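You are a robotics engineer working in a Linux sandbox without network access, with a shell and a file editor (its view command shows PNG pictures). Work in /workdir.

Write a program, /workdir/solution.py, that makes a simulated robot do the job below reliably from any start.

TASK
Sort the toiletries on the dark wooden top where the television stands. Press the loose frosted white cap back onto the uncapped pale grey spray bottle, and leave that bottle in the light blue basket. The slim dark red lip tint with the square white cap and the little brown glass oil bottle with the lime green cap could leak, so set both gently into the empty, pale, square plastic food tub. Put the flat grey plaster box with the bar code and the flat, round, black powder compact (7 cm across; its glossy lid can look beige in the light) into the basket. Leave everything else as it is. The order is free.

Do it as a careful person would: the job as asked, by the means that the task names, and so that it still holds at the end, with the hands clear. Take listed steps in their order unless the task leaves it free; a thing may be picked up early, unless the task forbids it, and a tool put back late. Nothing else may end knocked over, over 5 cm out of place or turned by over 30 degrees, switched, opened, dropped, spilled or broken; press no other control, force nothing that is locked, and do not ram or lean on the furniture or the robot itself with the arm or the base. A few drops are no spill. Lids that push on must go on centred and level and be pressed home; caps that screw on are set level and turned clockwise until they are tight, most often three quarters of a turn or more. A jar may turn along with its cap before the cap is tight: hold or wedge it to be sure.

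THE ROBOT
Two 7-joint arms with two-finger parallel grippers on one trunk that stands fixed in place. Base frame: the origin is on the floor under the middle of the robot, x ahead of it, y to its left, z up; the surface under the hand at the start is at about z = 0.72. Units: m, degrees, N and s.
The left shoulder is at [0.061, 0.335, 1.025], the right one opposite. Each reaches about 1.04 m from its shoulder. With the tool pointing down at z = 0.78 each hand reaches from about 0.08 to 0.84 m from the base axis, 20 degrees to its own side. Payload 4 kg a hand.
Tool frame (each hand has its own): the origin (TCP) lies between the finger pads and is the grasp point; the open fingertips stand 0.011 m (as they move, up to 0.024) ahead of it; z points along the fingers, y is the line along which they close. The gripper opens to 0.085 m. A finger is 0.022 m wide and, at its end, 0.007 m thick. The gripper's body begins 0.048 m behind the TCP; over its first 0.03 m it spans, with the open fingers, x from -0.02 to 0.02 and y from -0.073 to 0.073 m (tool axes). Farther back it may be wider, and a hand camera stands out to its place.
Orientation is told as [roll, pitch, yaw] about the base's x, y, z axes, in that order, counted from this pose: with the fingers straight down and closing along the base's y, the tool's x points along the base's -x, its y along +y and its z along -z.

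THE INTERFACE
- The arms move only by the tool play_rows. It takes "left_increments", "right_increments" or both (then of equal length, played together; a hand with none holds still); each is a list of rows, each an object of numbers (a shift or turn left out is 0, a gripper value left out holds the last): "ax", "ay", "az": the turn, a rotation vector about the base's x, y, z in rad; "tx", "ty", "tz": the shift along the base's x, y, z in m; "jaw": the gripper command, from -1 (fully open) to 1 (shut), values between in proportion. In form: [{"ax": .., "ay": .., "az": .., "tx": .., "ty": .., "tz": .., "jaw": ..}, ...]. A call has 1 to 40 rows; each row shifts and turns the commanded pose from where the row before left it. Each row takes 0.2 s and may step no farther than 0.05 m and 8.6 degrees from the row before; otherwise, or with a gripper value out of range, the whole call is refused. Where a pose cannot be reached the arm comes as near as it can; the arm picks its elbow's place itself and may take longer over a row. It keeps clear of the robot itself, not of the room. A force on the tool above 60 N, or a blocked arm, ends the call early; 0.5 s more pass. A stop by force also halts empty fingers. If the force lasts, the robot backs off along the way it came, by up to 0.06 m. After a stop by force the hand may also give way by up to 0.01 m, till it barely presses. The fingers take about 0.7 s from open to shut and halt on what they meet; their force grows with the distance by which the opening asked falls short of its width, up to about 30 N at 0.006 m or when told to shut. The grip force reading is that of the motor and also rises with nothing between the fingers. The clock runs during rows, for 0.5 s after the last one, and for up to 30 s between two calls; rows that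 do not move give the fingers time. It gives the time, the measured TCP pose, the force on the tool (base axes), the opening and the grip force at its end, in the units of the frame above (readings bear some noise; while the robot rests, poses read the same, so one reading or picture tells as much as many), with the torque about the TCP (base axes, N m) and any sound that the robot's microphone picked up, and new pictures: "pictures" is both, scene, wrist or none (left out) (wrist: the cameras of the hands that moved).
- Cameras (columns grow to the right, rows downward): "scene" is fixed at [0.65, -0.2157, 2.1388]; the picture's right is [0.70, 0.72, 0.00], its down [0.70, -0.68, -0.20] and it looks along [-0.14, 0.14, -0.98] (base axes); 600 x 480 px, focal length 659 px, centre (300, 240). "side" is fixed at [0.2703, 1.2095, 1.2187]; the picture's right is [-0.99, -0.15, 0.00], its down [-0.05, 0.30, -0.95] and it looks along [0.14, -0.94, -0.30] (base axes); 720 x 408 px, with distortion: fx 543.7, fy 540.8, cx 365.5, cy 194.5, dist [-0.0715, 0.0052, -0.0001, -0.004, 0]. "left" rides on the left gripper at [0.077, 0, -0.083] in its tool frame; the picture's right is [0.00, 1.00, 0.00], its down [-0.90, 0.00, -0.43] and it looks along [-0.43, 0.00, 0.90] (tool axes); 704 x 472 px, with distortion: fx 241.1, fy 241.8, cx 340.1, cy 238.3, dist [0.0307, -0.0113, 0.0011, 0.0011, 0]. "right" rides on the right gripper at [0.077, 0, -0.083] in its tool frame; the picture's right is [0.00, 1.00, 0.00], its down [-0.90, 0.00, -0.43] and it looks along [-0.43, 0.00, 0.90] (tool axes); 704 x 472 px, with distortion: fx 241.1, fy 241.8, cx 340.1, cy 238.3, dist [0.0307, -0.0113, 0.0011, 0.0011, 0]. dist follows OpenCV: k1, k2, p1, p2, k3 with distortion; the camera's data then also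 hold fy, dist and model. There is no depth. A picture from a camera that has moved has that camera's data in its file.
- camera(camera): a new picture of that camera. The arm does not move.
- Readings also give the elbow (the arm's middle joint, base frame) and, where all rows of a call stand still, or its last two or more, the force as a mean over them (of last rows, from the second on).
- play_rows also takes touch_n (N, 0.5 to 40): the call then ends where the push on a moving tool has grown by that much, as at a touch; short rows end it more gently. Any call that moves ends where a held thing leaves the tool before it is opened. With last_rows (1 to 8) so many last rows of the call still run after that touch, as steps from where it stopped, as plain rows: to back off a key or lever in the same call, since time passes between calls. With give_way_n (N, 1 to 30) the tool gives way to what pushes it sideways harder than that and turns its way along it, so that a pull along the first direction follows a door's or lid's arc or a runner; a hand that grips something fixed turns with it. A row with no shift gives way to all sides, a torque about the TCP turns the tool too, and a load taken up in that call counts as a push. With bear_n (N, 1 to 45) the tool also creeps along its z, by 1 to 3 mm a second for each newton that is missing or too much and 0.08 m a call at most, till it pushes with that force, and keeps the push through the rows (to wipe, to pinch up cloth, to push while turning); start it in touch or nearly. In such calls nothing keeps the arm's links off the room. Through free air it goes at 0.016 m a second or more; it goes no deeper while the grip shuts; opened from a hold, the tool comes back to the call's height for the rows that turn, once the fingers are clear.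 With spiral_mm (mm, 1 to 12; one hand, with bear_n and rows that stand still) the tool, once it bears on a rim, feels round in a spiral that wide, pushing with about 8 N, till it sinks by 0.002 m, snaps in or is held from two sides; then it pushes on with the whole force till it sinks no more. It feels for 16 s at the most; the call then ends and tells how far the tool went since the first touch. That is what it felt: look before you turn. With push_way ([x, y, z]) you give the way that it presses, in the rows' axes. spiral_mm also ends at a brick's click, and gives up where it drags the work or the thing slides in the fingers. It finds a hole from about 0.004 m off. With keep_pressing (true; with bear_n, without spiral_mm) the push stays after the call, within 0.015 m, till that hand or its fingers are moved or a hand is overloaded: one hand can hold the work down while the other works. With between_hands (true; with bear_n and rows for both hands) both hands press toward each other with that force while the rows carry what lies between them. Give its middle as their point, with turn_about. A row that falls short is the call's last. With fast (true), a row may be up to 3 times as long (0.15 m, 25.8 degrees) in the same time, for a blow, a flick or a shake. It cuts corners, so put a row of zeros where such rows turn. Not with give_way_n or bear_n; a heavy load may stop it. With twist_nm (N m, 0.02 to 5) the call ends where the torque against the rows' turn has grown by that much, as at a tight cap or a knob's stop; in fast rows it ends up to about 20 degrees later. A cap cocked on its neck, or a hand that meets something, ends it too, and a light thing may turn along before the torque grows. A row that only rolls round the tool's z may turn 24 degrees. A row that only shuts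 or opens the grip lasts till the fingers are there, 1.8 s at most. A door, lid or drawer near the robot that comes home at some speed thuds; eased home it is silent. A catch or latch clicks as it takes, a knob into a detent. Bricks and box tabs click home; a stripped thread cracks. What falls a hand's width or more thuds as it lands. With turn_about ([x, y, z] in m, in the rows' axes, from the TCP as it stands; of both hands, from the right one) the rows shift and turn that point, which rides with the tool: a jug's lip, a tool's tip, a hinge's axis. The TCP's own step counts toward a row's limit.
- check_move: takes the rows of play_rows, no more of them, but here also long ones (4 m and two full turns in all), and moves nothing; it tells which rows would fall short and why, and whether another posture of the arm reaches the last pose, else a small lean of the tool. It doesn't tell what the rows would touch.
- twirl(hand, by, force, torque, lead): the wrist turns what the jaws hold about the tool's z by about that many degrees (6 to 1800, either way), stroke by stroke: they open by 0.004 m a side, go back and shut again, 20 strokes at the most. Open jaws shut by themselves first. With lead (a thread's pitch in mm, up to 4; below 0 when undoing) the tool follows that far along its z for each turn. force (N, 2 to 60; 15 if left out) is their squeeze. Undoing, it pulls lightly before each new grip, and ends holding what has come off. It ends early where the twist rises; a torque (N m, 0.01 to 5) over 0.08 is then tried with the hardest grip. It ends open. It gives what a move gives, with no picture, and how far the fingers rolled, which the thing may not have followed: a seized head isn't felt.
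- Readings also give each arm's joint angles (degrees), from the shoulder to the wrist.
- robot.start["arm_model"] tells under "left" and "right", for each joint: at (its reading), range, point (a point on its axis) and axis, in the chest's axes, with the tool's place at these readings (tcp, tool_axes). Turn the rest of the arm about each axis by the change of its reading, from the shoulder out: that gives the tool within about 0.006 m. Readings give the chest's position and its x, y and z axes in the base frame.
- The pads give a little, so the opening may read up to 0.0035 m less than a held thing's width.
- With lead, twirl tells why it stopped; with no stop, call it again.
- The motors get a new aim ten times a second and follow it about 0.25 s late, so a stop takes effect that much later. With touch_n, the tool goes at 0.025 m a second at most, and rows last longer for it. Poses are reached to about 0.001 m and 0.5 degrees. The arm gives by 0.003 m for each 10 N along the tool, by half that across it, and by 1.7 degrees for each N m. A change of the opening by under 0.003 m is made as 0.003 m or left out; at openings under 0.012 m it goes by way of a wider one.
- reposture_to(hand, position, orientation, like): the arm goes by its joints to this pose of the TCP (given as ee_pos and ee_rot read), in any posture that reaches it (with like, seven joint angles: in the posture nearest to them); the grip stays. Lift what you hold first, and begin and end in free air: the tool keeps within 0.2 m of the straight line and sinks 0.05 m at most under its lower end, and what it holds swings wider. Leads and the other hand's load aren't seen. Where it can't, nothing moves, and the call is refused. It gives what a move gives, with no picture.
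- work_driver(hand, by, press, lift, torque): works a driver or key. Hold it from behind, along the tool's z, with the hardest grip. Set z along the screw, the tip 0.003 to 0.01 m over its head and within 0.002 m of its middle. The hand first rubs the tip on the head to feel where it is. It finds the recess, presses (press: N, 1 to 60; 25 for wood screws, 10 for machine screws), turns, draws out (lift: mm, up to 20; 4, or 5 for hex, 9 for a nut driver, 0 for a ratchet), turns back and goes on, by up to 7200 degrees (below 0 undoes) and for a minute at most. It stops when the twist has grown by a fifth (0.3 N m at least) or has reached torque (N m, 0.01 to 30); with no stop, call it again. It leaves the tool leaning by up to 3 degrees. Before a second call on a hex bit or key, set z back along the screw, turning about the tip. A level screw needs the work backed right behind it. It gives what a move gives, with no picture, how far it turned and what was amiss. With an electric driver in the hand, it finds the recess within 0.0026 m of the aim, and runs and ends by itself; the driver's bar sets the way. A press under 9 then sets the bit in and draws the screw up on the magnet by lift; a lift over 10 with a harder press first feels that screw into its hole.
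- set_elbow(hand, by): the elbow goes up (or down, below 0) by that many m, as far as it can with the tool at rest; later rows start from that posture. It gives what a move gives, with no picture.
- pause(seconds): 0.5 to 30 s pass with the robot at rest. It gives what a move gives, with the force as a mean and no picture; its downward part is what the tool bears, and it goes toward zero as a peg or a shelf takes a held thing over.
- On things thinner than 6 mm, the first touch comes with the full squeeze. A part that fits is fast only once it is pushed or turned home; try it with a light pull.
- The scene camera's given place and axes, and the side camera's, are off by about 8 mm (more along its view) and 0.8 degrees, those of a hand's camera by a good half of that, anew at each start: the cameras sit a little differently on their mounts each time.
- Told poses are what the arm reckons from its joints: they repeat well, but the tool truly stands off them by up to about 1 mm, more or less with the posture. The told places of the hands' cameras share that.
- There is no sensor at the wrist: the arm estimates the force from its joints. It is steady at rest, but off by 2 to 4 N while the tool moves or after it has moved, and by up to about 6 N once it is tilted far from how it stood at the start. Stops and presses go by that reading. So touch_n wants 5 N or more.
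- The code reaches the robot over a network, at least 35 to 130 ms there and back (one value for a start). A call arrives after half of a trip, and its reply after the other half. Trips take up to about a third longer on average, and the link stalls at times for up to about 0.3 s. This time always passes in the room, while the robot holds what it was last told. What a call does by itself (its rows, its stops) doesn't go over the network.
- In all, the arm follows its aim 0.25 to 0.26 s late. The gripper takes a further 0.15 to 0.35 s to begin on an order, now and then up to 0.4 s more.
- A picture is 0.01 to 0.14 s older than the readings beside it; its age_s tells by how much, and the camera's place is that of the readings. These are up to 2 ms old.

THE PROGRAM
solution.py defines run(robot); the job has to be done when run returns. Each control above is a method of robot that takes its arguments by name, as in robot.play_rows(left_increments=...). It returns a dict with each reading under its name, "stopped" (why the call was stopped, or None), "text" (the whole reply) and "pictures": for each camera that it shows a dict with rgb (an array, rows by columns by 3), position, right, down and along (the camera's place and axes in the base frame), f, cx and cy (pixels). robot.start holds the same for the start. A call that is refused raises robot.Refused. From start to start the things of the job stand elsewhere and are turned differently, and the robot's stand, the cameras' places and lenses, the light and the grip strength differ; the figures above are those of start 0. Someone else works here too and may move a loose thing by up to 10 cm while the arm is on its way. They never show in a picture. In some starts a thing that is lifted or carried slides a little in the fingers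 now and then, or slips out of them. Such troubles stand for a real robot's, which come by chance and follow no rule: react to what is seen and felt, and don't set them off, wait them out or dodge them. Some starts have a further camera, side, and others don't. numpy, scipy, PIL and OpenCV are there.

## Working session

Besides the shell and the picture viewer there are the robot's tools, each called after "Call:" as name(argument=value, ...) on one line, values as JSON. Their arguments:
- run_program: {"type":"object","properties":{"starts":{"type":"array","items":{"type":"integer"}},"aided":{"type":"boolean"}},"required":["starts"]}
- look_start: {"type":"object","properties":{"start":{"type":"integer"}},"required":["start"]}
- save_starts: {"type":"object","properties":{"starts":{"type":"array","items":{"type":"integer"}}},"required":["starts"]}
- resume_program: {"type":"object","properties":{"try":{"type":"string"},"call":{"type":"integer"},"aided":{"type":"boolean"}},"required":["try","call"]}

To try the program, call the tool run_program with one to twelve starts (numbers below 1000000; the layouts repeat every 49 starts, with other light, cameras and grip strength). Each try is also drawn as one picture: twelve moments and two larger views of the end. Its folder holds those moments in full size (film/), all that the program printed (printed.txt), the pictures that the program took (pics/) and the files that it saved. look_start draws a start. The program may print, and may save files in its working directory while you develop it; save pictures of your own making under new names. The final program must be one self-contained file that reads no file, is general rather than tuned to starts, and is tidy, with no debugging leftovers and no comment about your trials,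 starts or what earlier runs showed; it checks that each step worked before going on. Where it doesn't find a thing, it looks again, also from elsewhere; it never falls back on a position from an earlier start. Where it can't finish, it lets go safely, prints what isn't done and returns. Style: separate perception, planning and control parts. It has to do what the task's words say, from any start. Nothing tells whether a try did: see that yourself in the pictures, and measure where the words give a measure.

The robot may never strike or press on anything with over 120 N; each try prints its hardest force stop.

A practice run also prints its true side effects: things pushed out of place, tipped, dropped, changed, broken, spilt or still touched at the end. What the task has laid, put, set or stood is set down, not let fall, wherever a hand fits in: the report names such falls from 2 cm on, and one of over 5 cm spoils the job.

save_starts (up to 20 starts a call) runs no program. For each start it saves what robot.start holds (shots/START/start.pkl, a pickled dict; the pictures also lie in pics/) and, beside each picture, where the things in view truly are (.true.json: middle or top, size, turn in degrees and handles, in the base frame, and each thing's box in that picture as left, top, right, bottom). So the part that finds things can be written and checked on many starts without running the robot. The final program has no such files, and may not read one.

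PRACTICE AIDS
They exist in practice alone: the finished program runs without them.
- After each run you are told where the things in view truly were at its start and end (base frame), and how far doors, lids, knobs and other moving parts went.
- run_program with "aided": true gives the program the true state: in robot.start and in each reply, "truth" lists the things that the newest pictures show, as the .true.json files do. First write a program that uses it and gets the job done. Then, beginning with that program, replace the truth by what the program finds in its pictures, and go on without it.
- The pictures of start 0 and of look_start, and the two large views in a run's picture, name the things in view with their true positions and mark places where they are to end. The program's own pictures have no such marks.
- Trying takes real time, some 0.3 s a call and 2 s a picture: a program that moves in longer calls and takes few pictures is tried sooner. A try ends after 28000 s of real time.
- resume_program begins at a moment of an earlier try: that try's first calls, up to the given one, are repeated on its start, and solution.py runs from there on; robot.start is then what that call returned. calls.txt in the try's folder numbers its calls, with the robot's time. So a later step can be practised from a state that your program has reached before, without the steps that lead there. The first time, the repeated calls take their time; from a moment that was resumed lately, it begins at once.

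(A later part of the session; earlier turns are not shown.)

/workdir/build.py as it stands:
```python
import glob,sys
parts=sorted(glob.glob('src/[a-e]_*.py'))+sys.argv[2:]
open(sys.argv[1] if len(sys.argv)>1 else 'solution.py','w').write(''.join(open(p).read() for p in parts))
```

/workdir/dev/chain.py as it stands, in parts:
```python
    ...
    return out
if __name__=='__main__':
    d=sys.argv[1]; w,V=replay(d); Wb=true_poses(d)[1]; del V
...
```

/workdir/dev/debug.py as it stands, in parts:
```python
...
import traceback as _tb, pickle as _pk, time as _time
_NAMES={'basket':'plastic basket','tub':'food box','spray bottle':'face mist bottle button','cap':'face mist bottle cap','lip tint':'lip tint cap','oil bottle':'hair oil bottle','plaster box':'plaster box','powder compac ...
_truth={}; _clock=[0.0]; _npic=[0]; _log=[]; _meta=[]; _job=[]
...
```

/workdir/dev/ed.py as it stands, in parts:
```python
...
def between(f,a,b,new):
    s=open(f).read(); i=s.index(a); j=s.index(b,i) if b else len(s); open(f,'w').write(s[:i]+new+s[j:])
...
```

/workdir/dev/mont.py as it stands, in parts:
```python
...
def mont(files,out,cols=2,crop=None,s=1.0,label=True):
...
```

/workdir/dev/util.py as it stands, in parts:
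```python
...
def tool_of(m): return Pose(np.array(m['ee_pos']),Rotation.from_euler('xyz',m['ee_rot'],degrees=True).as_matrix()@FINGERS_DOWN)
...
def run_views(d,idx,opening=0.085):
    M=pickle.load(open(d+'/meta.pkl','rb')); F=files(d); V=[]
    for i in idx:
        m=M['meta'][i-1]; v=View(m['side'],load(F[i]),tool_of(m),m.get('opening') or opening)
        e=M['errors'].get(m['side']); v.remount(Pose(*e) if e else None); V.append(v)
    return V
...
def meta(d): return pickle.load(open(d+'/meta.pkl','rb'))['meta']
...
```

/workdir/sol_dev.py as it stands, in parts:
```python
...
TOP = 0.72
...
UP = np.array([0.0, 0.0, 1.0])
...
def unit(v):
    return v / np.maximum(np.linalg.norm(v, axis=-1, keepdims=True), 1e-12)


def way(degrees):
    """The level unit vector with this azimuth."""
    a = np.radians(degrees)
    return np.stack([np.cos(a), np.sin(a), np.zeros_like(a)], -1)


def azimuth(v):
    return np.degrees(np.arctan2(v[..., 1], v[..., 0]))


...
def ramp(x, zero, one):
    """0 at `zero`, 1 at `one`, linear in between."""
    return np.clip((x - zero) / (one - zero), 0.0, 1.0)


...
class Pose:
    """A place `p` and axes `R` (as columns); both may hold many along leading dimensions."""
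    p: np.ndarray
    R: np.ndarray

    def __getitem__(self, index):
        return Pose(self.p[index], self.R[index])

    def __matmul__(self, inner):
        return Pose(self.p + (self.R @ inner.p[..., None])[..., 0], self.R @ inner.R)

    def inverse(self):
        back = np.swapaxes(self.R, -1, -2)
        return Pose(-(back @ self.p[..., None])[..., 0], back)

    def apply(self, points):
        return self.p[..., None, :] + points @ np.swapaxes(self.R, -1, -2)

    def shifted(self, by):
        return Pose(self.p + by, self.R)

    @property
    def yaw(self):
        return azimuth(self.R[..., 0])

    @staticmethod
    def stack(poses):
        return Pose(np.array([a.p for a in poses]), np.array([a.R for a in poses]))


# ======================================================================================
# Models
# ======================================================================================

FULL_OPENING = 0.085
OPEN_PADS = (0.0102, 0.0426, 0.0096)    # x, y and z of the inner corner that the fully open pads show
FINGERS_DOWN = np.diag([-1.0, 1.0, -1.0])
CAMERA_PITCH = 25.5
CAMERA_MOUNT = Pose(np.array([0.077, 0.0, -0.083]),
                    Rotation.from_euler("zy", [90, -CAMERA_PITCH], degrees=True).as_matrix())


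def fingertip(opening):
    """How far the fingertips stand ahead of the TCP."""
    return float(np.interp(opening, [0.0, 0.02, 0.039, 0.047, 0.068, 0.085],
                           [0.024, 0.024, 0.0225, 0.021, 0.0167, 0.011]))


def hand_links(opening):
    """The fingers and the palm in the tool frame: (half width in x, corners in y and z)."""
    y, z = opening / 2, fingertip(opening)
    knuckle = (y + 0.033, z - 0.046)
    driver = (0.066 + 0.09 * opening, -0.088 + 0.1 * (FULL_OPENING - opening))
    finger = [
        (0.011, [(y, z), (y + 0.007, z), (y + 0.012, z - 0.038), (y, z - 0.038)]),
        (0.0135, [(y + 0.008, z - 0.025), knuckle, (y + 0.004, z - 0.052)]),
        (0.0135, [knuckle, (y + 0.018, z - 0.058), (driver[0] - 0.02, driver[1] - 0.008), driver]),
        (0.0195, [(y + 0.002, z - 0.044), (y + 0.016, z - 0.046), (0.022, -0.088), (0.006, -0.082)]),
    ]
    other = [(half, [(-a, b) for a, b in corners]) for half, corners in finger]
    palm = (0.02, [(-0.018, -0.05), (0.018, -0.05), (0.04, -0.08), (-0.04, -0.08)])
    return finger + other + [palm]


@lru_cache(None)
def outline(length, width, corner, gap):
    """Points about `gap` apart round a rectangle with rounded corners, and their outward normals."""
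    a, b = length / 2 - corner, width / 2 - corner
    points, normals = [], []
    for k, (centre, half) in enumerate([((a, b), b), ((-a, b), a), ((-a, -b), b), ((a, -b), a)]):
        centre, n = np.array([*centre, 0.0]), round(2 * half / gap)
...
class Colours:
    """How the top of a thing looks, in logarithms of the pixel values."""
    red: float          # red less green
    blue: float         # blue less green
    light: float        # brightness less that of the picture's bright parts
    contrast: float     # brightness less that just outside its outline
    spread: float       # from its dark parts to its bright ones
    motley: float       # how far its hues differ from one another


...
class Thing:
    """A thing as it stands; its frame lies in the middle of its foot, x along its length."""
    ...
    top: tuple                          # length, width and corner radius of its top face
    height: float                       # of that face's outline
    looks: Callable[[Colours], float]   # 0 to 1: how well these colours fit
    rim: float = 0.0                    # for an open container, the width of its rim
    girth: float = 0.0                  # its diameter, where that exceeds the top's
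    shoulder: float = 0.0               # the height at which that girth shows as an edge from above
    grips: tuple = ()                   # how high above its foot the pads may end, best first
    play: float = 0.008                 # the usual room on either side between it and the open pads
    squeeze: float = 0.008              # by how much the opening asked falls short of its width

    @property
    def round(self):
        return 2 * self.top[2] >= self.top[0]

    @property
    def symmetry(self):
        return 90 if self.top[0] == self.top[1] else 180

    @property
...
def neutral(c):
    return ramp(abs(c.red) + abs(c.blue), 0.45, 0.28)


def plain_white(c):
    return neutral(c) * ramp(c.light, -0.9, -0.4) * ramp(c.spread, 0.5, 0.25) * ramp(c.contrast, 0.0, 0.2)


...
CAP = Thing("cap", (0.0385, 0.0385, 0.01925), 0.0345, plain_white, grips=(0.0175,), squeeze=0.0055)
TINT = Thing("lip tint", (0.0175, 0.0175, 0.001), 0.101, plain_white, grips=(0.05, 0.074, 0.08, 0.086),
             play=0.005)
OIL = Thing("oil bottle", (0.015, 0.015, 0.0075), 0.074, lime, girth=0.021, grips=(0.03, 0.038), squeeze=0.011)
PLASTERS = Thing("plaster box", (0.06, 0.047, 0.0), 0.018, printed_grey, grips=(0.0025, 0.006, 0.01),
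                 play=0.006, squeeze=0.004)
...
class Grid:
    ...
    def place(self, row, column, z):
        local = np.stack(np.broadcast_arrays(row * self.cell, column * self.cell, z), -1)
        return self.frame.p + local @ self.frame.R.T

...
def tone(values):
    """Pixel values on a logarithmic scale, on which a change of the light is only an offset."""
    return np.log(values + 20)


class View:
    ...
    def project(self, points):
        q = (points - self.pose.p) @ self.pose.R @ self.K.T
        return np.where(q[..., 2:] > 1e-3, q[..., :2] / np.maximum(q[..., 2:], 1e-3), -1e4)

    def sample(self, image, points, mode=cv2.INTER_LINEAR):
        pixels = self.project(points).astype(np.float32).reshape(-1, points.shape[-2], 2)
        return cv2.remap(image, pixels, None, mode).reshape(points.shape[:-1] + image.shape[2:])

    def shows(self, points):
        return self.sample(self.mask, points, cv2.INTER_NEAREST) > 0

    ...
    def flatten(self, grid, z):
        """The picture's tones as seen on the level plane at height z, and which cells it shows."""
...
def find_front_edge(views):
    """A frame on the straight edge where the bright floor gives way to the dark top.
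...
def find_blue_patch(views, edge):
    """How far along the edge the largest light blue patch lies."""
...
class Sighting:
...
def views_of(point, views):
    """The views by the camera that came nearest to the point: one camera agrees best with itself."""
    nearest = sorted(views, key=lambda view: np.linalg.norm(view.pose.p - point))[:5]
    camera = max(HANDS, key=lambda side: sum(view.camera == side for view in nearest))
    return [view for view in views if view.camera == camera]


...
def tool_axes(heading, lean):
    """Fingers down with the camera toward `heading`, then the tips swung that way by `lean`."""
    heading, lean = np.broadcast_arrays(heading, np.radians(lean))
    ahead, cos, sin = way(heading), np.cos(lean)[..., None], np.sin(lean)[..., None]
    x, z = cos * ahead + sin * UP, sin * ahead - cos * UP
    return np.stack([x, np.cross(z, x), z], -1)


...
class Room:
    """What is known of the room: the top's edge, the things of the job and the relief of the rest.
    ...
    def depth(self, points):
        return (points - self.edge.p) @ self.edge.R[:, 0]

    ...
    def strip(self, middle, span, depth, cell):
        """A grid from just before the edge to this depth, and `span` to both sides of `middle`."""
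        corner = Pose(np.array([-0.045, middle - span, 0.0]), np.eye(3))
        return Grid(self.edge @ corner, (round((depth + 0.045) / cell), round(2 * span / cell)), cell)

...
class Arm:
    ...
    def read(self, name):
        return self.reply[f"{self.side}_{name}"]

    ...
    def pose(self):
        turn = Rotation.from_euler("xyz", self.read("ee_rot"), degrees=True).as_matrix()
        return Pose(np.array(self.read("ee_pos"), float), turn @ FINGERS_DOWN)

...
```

View /workdir/pics/m.png

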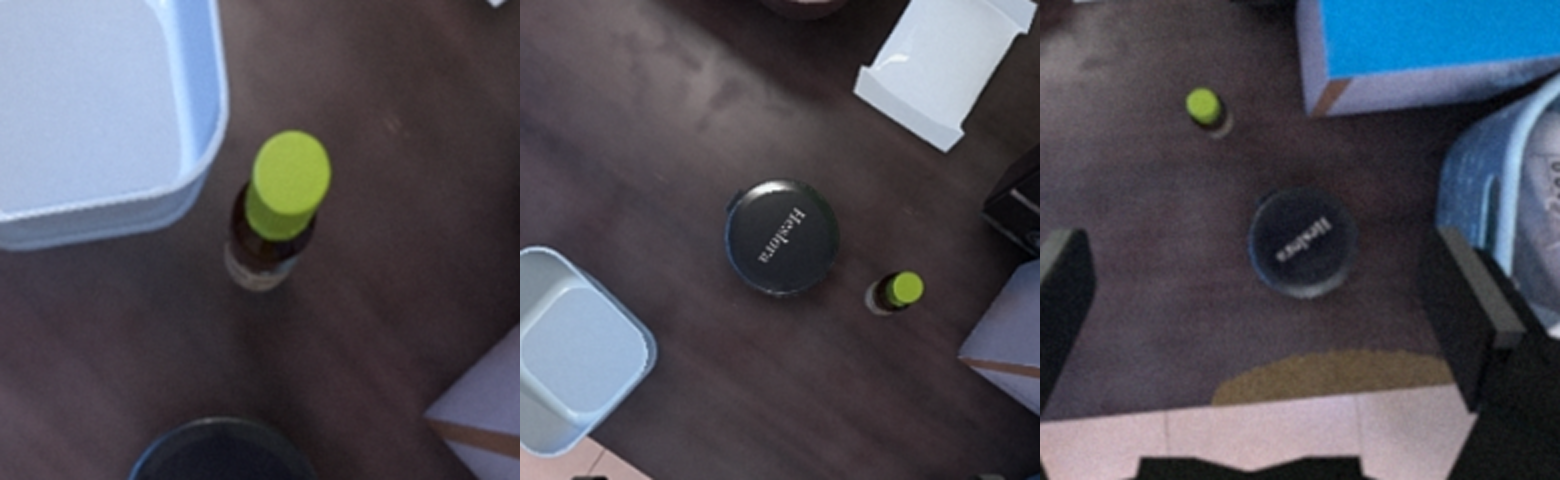

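```bash
cd /workdir; cat > /tmp/e1.py <<'E'
from dev.ed import *
sub(A,'''    contrast: float     # brightness less that just outside its outline
    spread: float       # from its dark parts to its bright ones
    motley: float       # how far its hues differ from one another
''','''    contrast: float = 0.0   # brightness less that just outside its outline
    spread: float = 0.0     # from its dark parts to its bright ones
    motley: float = 0.0     # how far its hues differ from one another


@dataclass(frozen=True)
class Part:
    """A stretch of a slim thing that has one colour all round."""
    low: float
    high: float
    width: float
    looks: Callable[[Colours], float]
''')
sub(A,'''    red: float          # red less green
    blue: float         # blue less green
    light: float        # brightness''','''    red: float              # red less green
    blue: float             # blue less green
    light: float            # brightness''')
sub(A,'"""How the top of a thing looks,','"""How a patch of a thing looks,')
sub(A,'''by how much the opening asked falls short of its width
''','''by how much the opening asked falls short of its width
    parts: tuple = ()                   # how it looks from the side if it can topple, the most telling part first
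''')
sub(A,'''def plain_white(c):
    return neutral(c) * ramp(c.light, -0.9, -0.4) * ramp(c.spread, 0.5, 0.25) * ramp(c.contrast, 0.0, 0.2)
''','''def pale(c):
    return neutral(c) * ramp(c.light, -1.2, -0.7)


def plain_white(c):
    return neutral(c) * ramp(c.light, -0.9, -0.4) * ramp(c.spread, 0.5, 0.25) * ramp(c.contrast, 0.0, 0.2)


def dark_red(c):
    return ramp(c.red, 0.3, 0.6) * ramp(c.blue, -0.35, -0.15)


def brown(c):
    return ramp(c.red - c.blue, 0.2, 0.45) * ramp(c.red, 0.1, 0.25)


def labelled_brown(c):
    return np.maximum(brown(c), ramp(c.light, -1.3, -0.9) * ramp(c.blue, 0.1, 0.0))
''')
between(A,'TINT = Thing(','PLASTERS = Thing','''TINT = Thing("lip tint", (0.0175, 0.0175, 0.001), 0.101, plain_white, grips=(0.05, 0.074, 0.08, 0.086), play=0.005,
             parts=(Part(0.0, 0.058, 0.019, dark_red), Part(0.06, 0.101, 0.019, pale)))
OIL = Thing("oil bottle", (0.015, 0.015, 0.0075), 0.074, lime, girth=0.021, grips=(0.03, 0.038), squeeze=0.011,
            parts=(Part(0.052, 0.074, 0.015, lime), Part(0.03, 0.048, 0.021, brown),
                   Part(0.0, 0.03, 0.021, labelled_brown)))
''')
sub(B,'''# ======================================================================================
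# Perception: heights''','''# ======================================================================================
# Perception: slim things that have toppled
# ======================================================================================

def plain_colours(tones, view):
    return Colours(tones[..., 0] - tones[..., 1], tones[..., 2] - tones[..., 1], tones.mean(-1) - view.white)


def colour_peaks(looks, views, grid, within, count):
    """The points above a grid at which most pictures show this colour."""
    levels = TOP + np.arange(0.012, 0.13, 0.008)
    votes, seen = np.zeros((2, len(levels), *grid.shape), np.float32)
    for (level, z), view in product(enumerate(levels), views):
        image, shown = view.flatten(grid, z)
        votes[level] += shown * looks(plain_colours(image, view))
        seen[level] += shown
    share = ndimage.gaussian_filter(votes / (seen + 1), (0.5, 0.004 / grid.cell, 0.004 / grid.cell))
    level, row, column = np.nonzero((share == ndimage.maximum_filter(share, (5, 7, 7))) & (share > 0.12) & within)
    return grid.place(row, column, levels[level])[np.argsort(-share[level, row, column])[:count]]


def part_pattern(part):
    """Points (along, sideways, toward the camera) that should show a part's colour, and points that should not."""
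    radius, along = part.width / 2, np.linspace(part.low + 0.002, part.high - 0.002, 6)
    on = [(a, *(radius * way(angle))[[1, 0]]) for a in along for angle in (-50.0, 0.0, 50.0)]
    beside = [(a, s * (radius + 0.003), 0.0) for a in along for s in (-1, 1)]
    beyond = [(a, s * radius / 2, radius / 2) for a in (part.low - 0.006, part.high + 0.006) for s in (-1, 0, 1)]
    return np.array(on + beside + beyond).reshape(2, -1, 3)


def rod_fits(thing, middles, axes, views):
    """How well a slim thing with each of these middles and axes fits the pictures, from 0 to 1."""
    feet, fits = middles - thing.height / 2 * axes, []
    for part in thing.parts:
        pattern, sums, weights = part_pattern(part), 0.0, 1e-6
        for view in views:
            sideways = unit(np.cross(axes, middles - view.pose.p))
            frames = np.stack([axes, sideways, np.cross(axes, sideways)], 1)
            points = feet[:, None, None] + pattern @ frames[:, None]
            weight = view.shows(points) / np.sum((middles - view.pose.p) ** 2, 1)[:, None, None]
            sums += np.sum(weight * part.looks(plain_colours(tone(view.sample(view.smooth, points)), view)), -1)
            weights += weight.sum(-1)
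        on, off = (sums / weights).T
        fits.append(on * (1 - 0.6 * off) + 0.05)
    return np.prod(fits, 0) ** (1 / len(fits)) - 0.05


def fit_rod(thing, pose, views, level=False, reach=0.004):
    """Move a slim thing till it fits the pictures best; with `level`, its ends keep their heights."""
    views = sorted(views, key=lambda v: np.linalg.norm(v.pose.p - pose.p))[:6]
    ends, draws = pose.apply(np.outer([0, thing.height], UP)), np.random.default_rng(0)
    for spread in np.geomspace(reach, 0.0006, 10):
        tried = ends + spread * draws.normal(size=(300, 2, 3)) * [1, 1, not level]
        axes = unit(tried[:, 1] - tried[:, 0])
        fits = rod_fits(thing, tried.mean(1), axes, views)
        best = np.argsort(-fits)[:20]
        axis = unit(axes[best].mean(0))
        ends = tried[best].mean((0, 1)) + np.outer([-0.5, 0.5], thing.height * axis)
    across = unit(np.cross(axis, pose.R[:, 0]))
    return Sighting(Pose(ends[0], np.column_stack([np.cross(across, axis), across, axis])), fits.max(), 1.0)


def lying_axes(heading, slope):
    """The axes of a thing that points toward `heading` and up by `slope`; its x is its underside."""
    return tool_axes(heading + 180, 90 + slope) * [-1, -1, 1] * [[-1], [-1], [1]] * [1, -1, 1]


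def sighting_of_rod(thing, views, grid, within):
    """Where above a grid the pictures best show a slim thing that lies or leans any way; None if nowhere."""
    telling, found = thing.parts[0], []
    axes = lying_axes(*(a.ravel() for a in np.meshgrid(np.arange(0.0, 360, 12), np.arange(-36.0, 90, 12))))
    for point in colour_peaks(telling.looks, views, grid, within, 5):
        own = sorted(views_of(point, views), key=lambda v: np.linalg.norm(v.pose.p - point))[:6]
        poses = Pose(point - (telling.low + telling.high) / 2 * axes[..., 2], axes)
        fits = rod_fits(thing, poses.p + thing.height / 2 * axes[..., 2], axes[..., 2], own)
        found.append(fit_rod(thing, poses[fits.argmax()], own, reach=0.008))
    return max(found, key=lambda s: s.score, default=None)


# ======================================================================================
# Perception: heights''')
between(B,"def lying_axes","def sighting_of_rod",'''def lying_axes(heading, slope):
    """The axes of a thing whose top points toward `heading` and up by `slope`; its x points down."""
    return tool_axes(heading, 90 + slope) * [-1, -1, 1]


''')
E
python -c "exec(open('/tmp/e1.py').read())"; python build.py sol_dev.py
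cat > dev/rods.py <<'E'
from dev.util import *
PAIR={TINT:('lip tint','lip tint cap',0.034),OIL:('hair oil bottle','lid',0.035)}
def true_rod(M,t,lo,hi):
    a,b,h=PAIR[t]; A=Bq=None
    for m in M[lo:hi]:
        T={x['name']:x for x in m['truth'] or []}
        A=T.get(a,A); Bq=T.get(b,Bq)
    if not A: return None,None,None
    c=np.array(A['centre']); u=unit(np.array(Bq['centre'])-c) if Bq else None
    return c,u,A['tilt']
def surveys(d):
    M=meta(d); ok=[abs((tool_of(m)@CAMERA_MOUNT).p[2]-1.03)<0.004 and m['opening']>0.084 for m in M]+[False]; out=[]; s=None
    for i,o in enumerate(ok):
        if o and s is None: s=i
        if not o and s is not None:
            if i-s>8: out.append((s,i))
            s=None
    return out
def report(t,s,M,lo,hi):
    c,u,tilt=true_rod(M,t,lo,hi)
    if s is None or c is None: return '%s none %s'%(t.name,c)
    e=(s.pose.p+PAIR[t][2]*s.pose.R[:,2]-c)@s.pose.R*1000
    return '%s true z%.3f tilt %s | score %.2f err %s tilt %.0f ang %s'%(t.name[:4],c[2],tilt,s.score,e.round(1),np.degrees(np.arccos(s.pose.R[2,2])),u is not None and np.degrees(np.arccos(min(1,u@s.pose.R[:,2]))).round(1))
if __name__=='__main__':
  import sol_dev
  log=[]; f=sol_dev.fit_rod
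  def g(*a,**k): r=f(*a,**k); log.append(r); return r
  sol_dev.fit_rod=g
  for d in sys.argv[2:]:
    M=meta(d); S=surveys(d)
    for lo,hi in [S[int(k)] for k in sys.argv[1].split(',') if int(k)<len(S)]:
        hi=min(hi,lo+20); V=run_views(d,range(lo+1,hi+1)); e=find_front_edge(V); room=Room(e); gr=room.strip(find_blue_patch(V,e),0.7,0.38,0.003)
        for t in (TINT,OIL):
            log.clear(); t0=time.time(); s=sighting_of_rod(t,V,gr,True)
            print(d[5:],lo,report(t,s,M,lo,hi),'others',[round(x.score,2) for x in log if np.linalg.norm(x.pose.p-s.pose.p)>0.03],'%.0fs'%(time.time()-t0),flush=True)
E
python - <<'E'
from sol_dev import *
print(lying_axes(np.array(0.),np.array(0.)).round(2), np.linalg.det(lying_axes(np.array(30.),np.array(20.))))
E
python -m dev.rods 3,4 runs/041_start2 runs/041_start3 runs/041_start6
```

```text
[[-0. -0.  1.]
 [-0.  1.  0.]
 [-1. -0. -0.]] 1.0000000000000002
041_start2 64 lip  true z0.729 tilt 90 | score 0.64 err [-103.8 -114.9  613.9] tilt 98 ang 116.7 others [np.float64(0.45), np.float64(0.39), np.float64(0.58), np.float64(0.38)] 2s
041_start2 64 oil  true z0.755 tilt 0 | score 0.52 err [-0.6  2.2 11. ] tilt 4 ang 3.9 others [np.float64(0.44), np.float64(0.35), np.float64(0.35), np.float64(0.39)] 2s
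041_start2 91 lip  true z0.729 tilt 90 | score 0.59 err [-97.6 472.  420.6] tilt 104 ang 60.4 others [np.float64(0.43), np.float64(0.41), np.float64(0.43), np.float64(0.41)] 2s
041_start2 91 oil  true z0.755 tilt 0 | score 0.52 err [-2.9  0.4  7.2] tilt 2 ang 2.5 others [np.float64(0.5), np.float64(0.48), np.float64(0.49), np.float64(0.24)] 2s
041_start3 85 lip  true z0.757 tilt 0 | score 0.63 err [-102.1 -128.4  663.8] tilt 99 ang 99.4 others [np.float64(0.38), np.float64(0.43), np.float64(0.39), np.float64(0.44)] 2s
041_start3 85 oil  true z0.734 tilt 90 | score 0.80 err [-1.9 -1.1  1.8] tilt 92 ang 1.3 others [np.float64(0.22), np.float64(0.23), np.float64(0.49), np.float64(0.71)] 2s
041_start3 108 lip  true z0.757 tilt 0 | score 0.58 err [-115.2  469.2  483.2] tilt 107 ang 106.5 others [np.float64(0.48), np.float64(0.37), np.float64(0.36), np.float64(0.36)] 2s
041_start3 108 oil  true z0.734 tilt 90 | score 0.81 err [ 0.4 -1.3  1. ] tilt 96 ang 4.5 others [np.float64(0.42), np.float64(0.22), np.float64(0.23), np.float64(0.23)] 2s
041_start6 66 lip  true z0.757 tilt 0 | score 0.59 err [-228.9  599.4  234.8] tilt 134 ang 134.5 others [np.float64(0.45), np.float64(0.35), np.float64(0.38), np.float64(0.32)] 2s
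041_start6 66 oil  true z0.755 tilt 0 | score 0.44 err [0.5 0.9 9.9] tilt 2 ang 1.8 others [np.float64(0.42), np.float64(0.42), np.float64(0.26), np.float64(0.4)] 2s
041_start6 107 lip  true z0.757 tilt 0 | score 0.59 err [-290.5 -616.1 -148.5] tilt 27 ang 26.9 others [np.float64(0.36), np.float64(0.51), np.float64(0.38), np.float64(0.39)] 2s
041_start6 107 oil  true z0.755 tilt 0 | score 0.45 err [1.8 1.  9.4] tilt 6 ang 5.5 others [np.float64(0.41), np.float64(0.45), np.float64(0.43), np.float64(0.43)] 2s
```

```bash
cd /workdir; cat > /tmp/v.py <<'E'
from dev.rods import *
ims=[]
def crop(v,P,r=70,s=2):
    u,w=v.project(P[None])[0].astype(int); im=cv2.copyMakeBorder(v.rgb[...,::-1],r,r,r,r,0)[w:w+2*r,u:u+2*r]
    return cv2.resize(im,None,fx=s,fy=s,interpolation=cv2.INTER_CUBIC)
for d,k,t in (('runs/041_start2',3,TINT),('runs/041_start3',3,OIL)):
    M=meta(d); lo,hi=surveys(d)[k]; V=run_views(d,range(lo+1,hi+1)); c,u,_=true_rod(M,t,lo,hi)
    near=[v for v in sorted(V,key=lambda v:np.linalg.norm(v.pose.p-c)) if v.shows(c[None])[0]]
    ims+=[crop(v,c,50,3) for v in near[:2]]
    v=near[0]
    for a in np.arange(-0.036,0.07 if t is TINT else 0.042,0.006):
        p=c+a*u+0.009*unit(v.pose.p-c); C=plain_colours(tone(v.sample(v.smooth,p[None])),v); print(t.name[:3],round(a+PAIR[t][2],3),np.round([C.red[0],C.blue[0],C.light[0]],2),end=' | ')
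    print()
    if t is TINT:
        e=find_front_edge(V); room=Room(e); gr=room.strip(find_blue_patch(V,e),0.7,0.38,0.003)
        for p in colour_peaks(dark_red,V,gr,True,6):
            print(p.round(3),round(room.depth(p),3)); v=[v for v in sorted(V,key=lambda v:np.linalg.norm(v.pose.p-p)) if v.shows(p[None])[0]][0]; ims.append(crop(v,p,50,3))
mont(ims,'pics/m.png',5)
E
python -c "exec(open('/tmp/v.py').read())"
```

```text
lip -0.002 [ 0.15  0.1  -0.85] | lip 0.004 [ 0.64  0.17 -0.78] | lip 0.01 [ 0.81  0.15 -0.89] | lip 0.016 [ 0.79  0.14 -0.92] | lip 0.022 [ 0.75  0.1  -0.94] | lip 0.028 [ 0.76  0.13 -0.97] | lip 0.034 [ 0.75  0.12 -1.03] | lip 0.04 [ 0.77  0.13 -1.08] | lip 0.046 [ 0.95  0.18 -1.23] | lip 0.052 [ 0.85  0.16 -1.17] | lip 0.058 [ 0.37  0.2  -0.97] | lip 0.064 [-0.05  0.15 -0.14] | lip 0.07 [-0.06  0.17 -0.2 ] | lip 0.076 [-0.08  0.18 -0.28] | lip 0.082 [-0.08  0.19 -0.31] | lip 0.088 [-0.07  0.2  -0.33] | lip 0.094 [-0.08  0.2  -0.38] | lip 0.1 [-0.07  0.18 -0.54] | 
[1.256 0.388 0.756] 0.279
[1.181 0.255 0.732] 0.321
[1.191 0.206 0.796] 0.363
[0.709 0.094 0.74 ] 0.105
[1.145 0.245 0.844] 0.303
[1.151 0.247 0.796] 0.306
oil -0.001 [-0.08  0.04  0.31] | oil 0.005 [ 0.37 -0.41 -0.85] | oil 0.011 [ 0.09 -0.11  0.21] | oil 0.017 [ 0.06 -0.1   0.31] | oil 0.023 [ 0.08 -0.14  0.02] | oil 0.029 [ 0.06 -0.09  0.34] | oil 0.035 [ 0.39 -0.45 -0.95] | oil 0.041 [ 0.42 -0.54 -0.97] | oil 0.047 [ 0.35 -0.41 -0.87] | oil 0.053 [ 0.32 -0.71 -0.98] | oil 0.059 [ 0.07 -0.75 -0.77] | oil 0.065 [-0.1  -0.73 -0.09] | oil 0.071 [-0.1  -0.6  -0.08] | 
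```

View /workdir/pics/m.png

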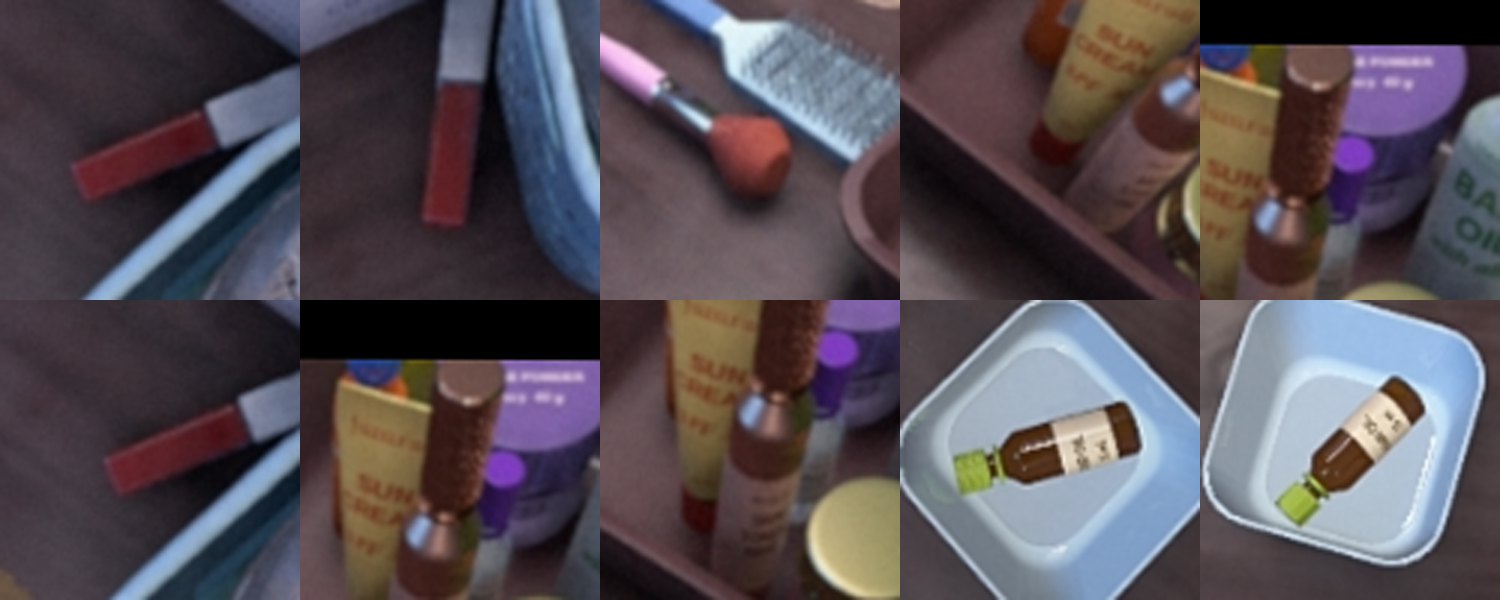

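```bash
cd /workdir; cat > /tmp/e1.py <<'E'
from dev.ed import *
sub(A,'''parts=(Part(0.052, 0.074, 0.015, lime), Part(0.03, 0.048, 0.021, brown),
                   Part(0.0, 0.03, 0.021, labelled_brown)))''','''parts=(Part(0.059, 0.074, 0.015, lime), Part(0.032, 0.053, 0.021, brown),
                   Part(0.0, 0.032, 0.021, labelled_brown)))''')
sub(A,'''    @staticmethod
    def stack(poses):
        return Pose(np.array([a.p for a in poses]), np.array([a.R for a in poses]))
''','''    @property
    def upright(self):
        return self.R[2, 2] > 0.985
''')
sub(B,'''            weight = view.shows(points) / np.sum((middles - view.pose.p) ** 2, 1)[:, None, None]
''','''            rays = middles - view.pose.p
            weight = view.shows(points) * (rays[:, 2] ** 4 / np.sum(rays ** 2, 1) ** 3)[:, None, None]
''')
sub(B,"fits.append(on * (1 - 0.6 * off) + 0.05)","fits.append(on * (1 - (0.5 if fits else 1.0) * off) + 0.05)")
sub(B,'''from 0 to 1."""
    feet''','''from 0 to 1.

    Steep views count most, as little is hidden from them. The most telling part has to stand out.
    """
    feet''')
E
python -c "exec(open('/tmp/e1.py').read())"; grep -n "stack(" src/*.py | grep -i "pose.stack"; python build.py sol_dev.py; sed -i "s/s=sighting_of_rod(t,V,gr,True)/c0=true_rod(M,t,lo,hi)[0]; s=sighting_of_rod(t,V,gr,(np.linalg.norm((gr.places(TOP)-c0)[...,:2],axis=-1)<0.4)\&(abs(room.depth(gr.places(TOP))-0.13)<0.14))/; s/\[round(x.score,2) for/[round(float(x.score),2) for/" dev/rods.py; python -m dev.rods 3,4 runs/041_start2 runs/041_start3 runs/041_start6
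```

```text
041_start2 64 lip  true z0.729 tilt 90 | score 0.50 err [-4.8 -1.1 13.2] tilt 83 ang 172.9 others [0.46, 0.12] 1s
041_start2 64 oil  true z0.755 tilt 0 | score 0.46 err [-2.   0.2  9.1] tilt 3 ang 2.9 others [0.06] 1s
041_start2 91 lip  true z0.729 tilt 90 | score 0.43 err [ 4.  -0.1 24.9] tilt 62 ang 152.0 others [0.18] 1s
041_start2 91 oil  true z0.755 tilt 0 | score 0.45 err [-3.6  0.1  4.4] tilt 4 ang 4.3 others [0.25, 0.17] 2s
041_start3 85 lip tint none [0.675 0.133 0.757] others [] 1s
041_start3 85 oil  true z0.734 tilt 90 | score 0.86 err [-1.3 -1.1 -0. ] tilt 92 ang 1.1 others [0.35] 2s
041_start3 108 lip tint none [0.675 0.133 0.757] others [] 1s
041_start3 108 oil  true z0.734 tilt 90 | score 0.85 err [-0.1 -1.2 -0.3] tilt 92 ang 1.3 others [] 1s
041_start6 66 lip tint none [0.64  0.097 0.757] others [] 1s
041_start6 66 oil  true z0.755 tilt 0 | score 0.40 err [0.6 0.9 6.5] tilt 2 ang 2.2 others [0.1] 2s
041_start6 107 lip tint none [0.64  0.097 0.757] others [] 1s
041_start6 107 oil  true z0.755 tilt 0 | score 0.41 err [1.7 0.8 5.7] tilt 5 ang 5.2 others [0.24] 1s
```

```bash
cd /workdir; cat > /tmp/v.py <<'E'
from dev.rods import *
ims=[]
d,k,t='runs/041_start2',3,TINT
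M=meta(d); lo,hi=surveys(d)[k]; V=run_views(d,range(lo+1,hi+1)); c,u,_=true_rod(M,t,lo,hi); print(c,u)
own=sorted(views_of(c,V),key=lambda v:np.linalg.norm(v.pose.p-c))[:6]
foot=c-0.034*u; mid=foot+t.height/2*u
print(rod_fits(t,mid[None],u[None],own))
for v in own:
    U,W=v.project(mid[None])[0].astype(int); im=cv2.resize(cv2.copyMakeBorder(v.rgb[...,::-1],60,60,60,60,0)[max(W,0):W+120,max(U,0):U+120],(260,260))
    s=unit(np.cross(u,mid-v.pose.p)); fr=np.stack([u,s,np.cross(u,s)])
    for part in t.parts:
        P=foot+part_pattern(part)@fr; val=part.looks(plain_colours(tone(v.sample(v.smooth,P)),v)); print(val.mean(1).round(2),v.shows(P).mean(),end=' ')
        for pts,col in zip(P,((0,255,0),(0,255,255))):
            for q in v.project(pts): cv2.circle(im,tuple(((q-(U-60,W-60))*260/120).astype(int)),1,col,-1)
    print(fr[2]@unit(v.pose.p-mid)); ims.append(im)
mont(ims,'pics/m.png',6)
E
python -c "exec(open('/tmp/v.py').read())"
```

```text
[0.709 0.081 0.729] [ 0.21693046 -0.97618706  0.        ]
[0.55405567]
[0.67 0.  ] 1.0 [0.98 0.12] 1.0 0.9997771479726482
[0.73 0.  ] 1.0 [0.98 0.02] 1.0 0.9384993987678542
[0. 0.] 1.0 [0.09 0.11] 1.0 0.988388776893426
[0.77 0.  ] 0.9166666666666666 [0.97 0.18] 1.0 0.9776078822503126
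[0.07 0.  ] 0.75 [0.   0.01] 1.0 0.98077860880065
[0.85 0.01] 1.0 [0.93 0.28] 1.0 0.873116659264045
```

View /workdir/pics/m.png

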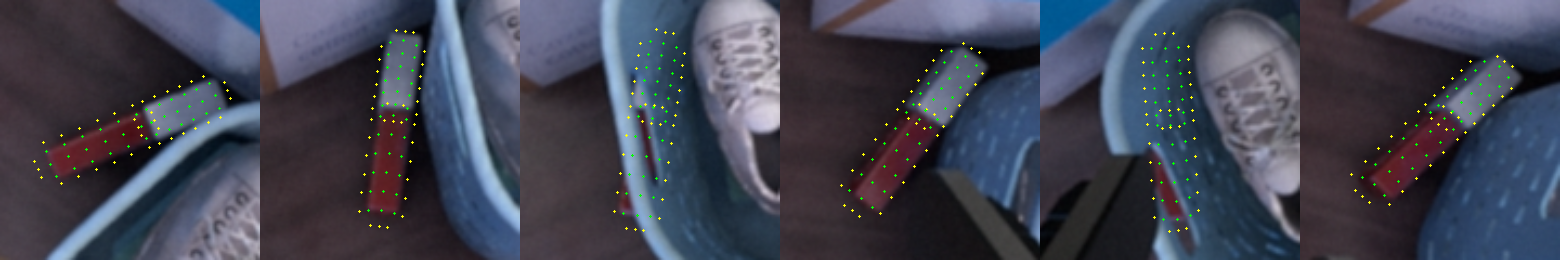

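```bash
cd /workdir; cat > /tmp/e1.py <<'E'
from dev.ed import *
between(B,"def rod_fits(","# ======================================================================================\n# Perception: heights",'''def rod_fits(thing, ends, view):
    """How well a picture shows a slim thing with its foot and top at each pair of ends, from 0 to 1."""
    axes = unit(ends[:, 1] - ends[:, 0])
    sideways = unit(np.cross(axes, ends.mean(1) - view.pose.p))
    frames, fits = np.stack([axes, sideways, np.cross(axes, sideways)], 1), []
    for part in thing.parts:
        points = ends[:, :1, None] + part_pattern(part) @ frames[:, None]
        shown, fitting = view.shows(points), part.looks(plain_colours(tone(view.sample(view.smooth, points)), view))
        on, off = (np.sum(shown * fitting, -1) / np.maximum(shown.sum(-1), 0.4 * shown.shape[-1])).T
        fits.append(on * (1 - (0.5 if fits else 1.0) * off) + 0.05)
    return np.prod(fits, 0) ** (1 / len(fits)) - 0.05


def fit_rod(thing, guesses, views, reach, level=False):
    """Jostle these poses of a slim thing, and breed from those that fit best; with `level`, heights are kept.

    The thing may be hidden in some pictures, so only the four that suit a pose best count.
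    """
    ends, draws = guesses.apply(np.outer([0, thing.height], UP)), np.random.default_rng(0)
    views = sorted(views, key=lambda v: np.linalg.norm(v.pose.p - ends.mean((0, 1))))[:8]
    for spread in np.geomspace(reach, 0.0005, 12):
        ends = np.resize(ends, (800, 2, 3)) + spread * draws.normal(size=(800, 2, 3)) * [1, 1, not level]
        ends = ends.mean(1, keepdims=True) + thing.height / 2 * unit(ends - ends[:, ::-1])
        fits = np.sort([rod_fits(thing, ends, view) for view in views], 0)[-4:].mean(0)
        ends = ends[np.argsort(-fits)[:25]]
    foot, top = np.median(ends, 0)
    axis = unit(top - foot)
    return Sighting(Pose(foot, lying_axes(azimuth(axis), np.degrees(np.arcsin(axis[2])))), float(fits.max()), 1.0)


def lying_axes(heading, slope):
    """The axes of a thing whose top points toward `heading` and up by `slope`; its x points down."""
    return tool_axes(heading, 90 + slope) * [-1, -1, 1]


def sighting_of_rod(thing, views, grid, within):
    """Where above a grid the pictures best show a slim thing that lies or leans any way; None if nowhere."""
    telling = thing.parts[0]
    axes = lying_axes(*(a.ravel() for a in np.meshgrid(np.arange(0.0, 360, 10), np.arange(-35.0, 90, 12))))
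    found = [fit_rod(thing, Pose(point - (telling.low + telling.high) / 2 * axes[..., 2], axes),
                     views_of(point, views), 0.007)
             for point in colour_peaks(telling.looks, views, grid, within, 5)]
    return max(found, key=lambda s: s.score, default=None)


''')
sub(B,"def part_pattern(part):","@lru_cache(None)\ndef part_pattern(part):")
E
python -c "exec(open('/tmp/e1.py').read())"; python build.py sol_dev.py; python -m dev.rods 3,4 runs/041_start2 runs/041_start3 runs/041_start6
```

```text
041_start2 64 lip  true z0.729 tilt 90 | score 0.86 err [-3.3  0.  -1.5] tilt 88 ang 1.6 others [0.42, 0.26] 2s
041_start2 64 oil  true z0.755 tilt 0 | score 0.60 err [-4.4 -2.1  6.8] tilt 9 ang 9.5 others [0.25] 2s
041_start2 91 lip  true z0.729 tilt 90 | score 0.76 err [-2.8  0.3 -1.2] tilt 89 ang 0.7 others [0.2] 2s
041_start2 91 oil  true z0.755 tilt 0 | score 0.58 err [-0.9 -2.1  5.9] tilt 3 ang 3.2 others [0.24] 3s
041_start3 85 lip tint none [0.675 0.133 0.757] others [] 1s
041_start3 85 oil  true z0.734 tilt 90 | score 0.88 err [-0.7 -1.1  0.5] tilt 89 ang 3.5 others [0.37] 3s
041_start3 108 lip tint none [0.675 0.133 0.757] others [] 1s
041_start3 108 oil  true z0.734 tilt 90 | score 0.87 err [-0.7 -1.2  0.4] tilt 85 ang 6.5 others [] 2s
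041_start6 66 lip tint none [0.64  0.097 0.757] others [] 1s
041_start6 66 oil  true z0.755 tilt 0 | score 0.55 err [-1.7 -0.3  8. ] tilt 4 ang 3.8 others [0.3] 3s
041_start6 107 lip tint none [0.64  0.097 0.757] others [] 1s
041_start6 107 oil  true z0.755 tilt 0 | score 0.59 err [-1.4  0.8  5.6] tilt 3 ang 3.4 others [] 2s
```

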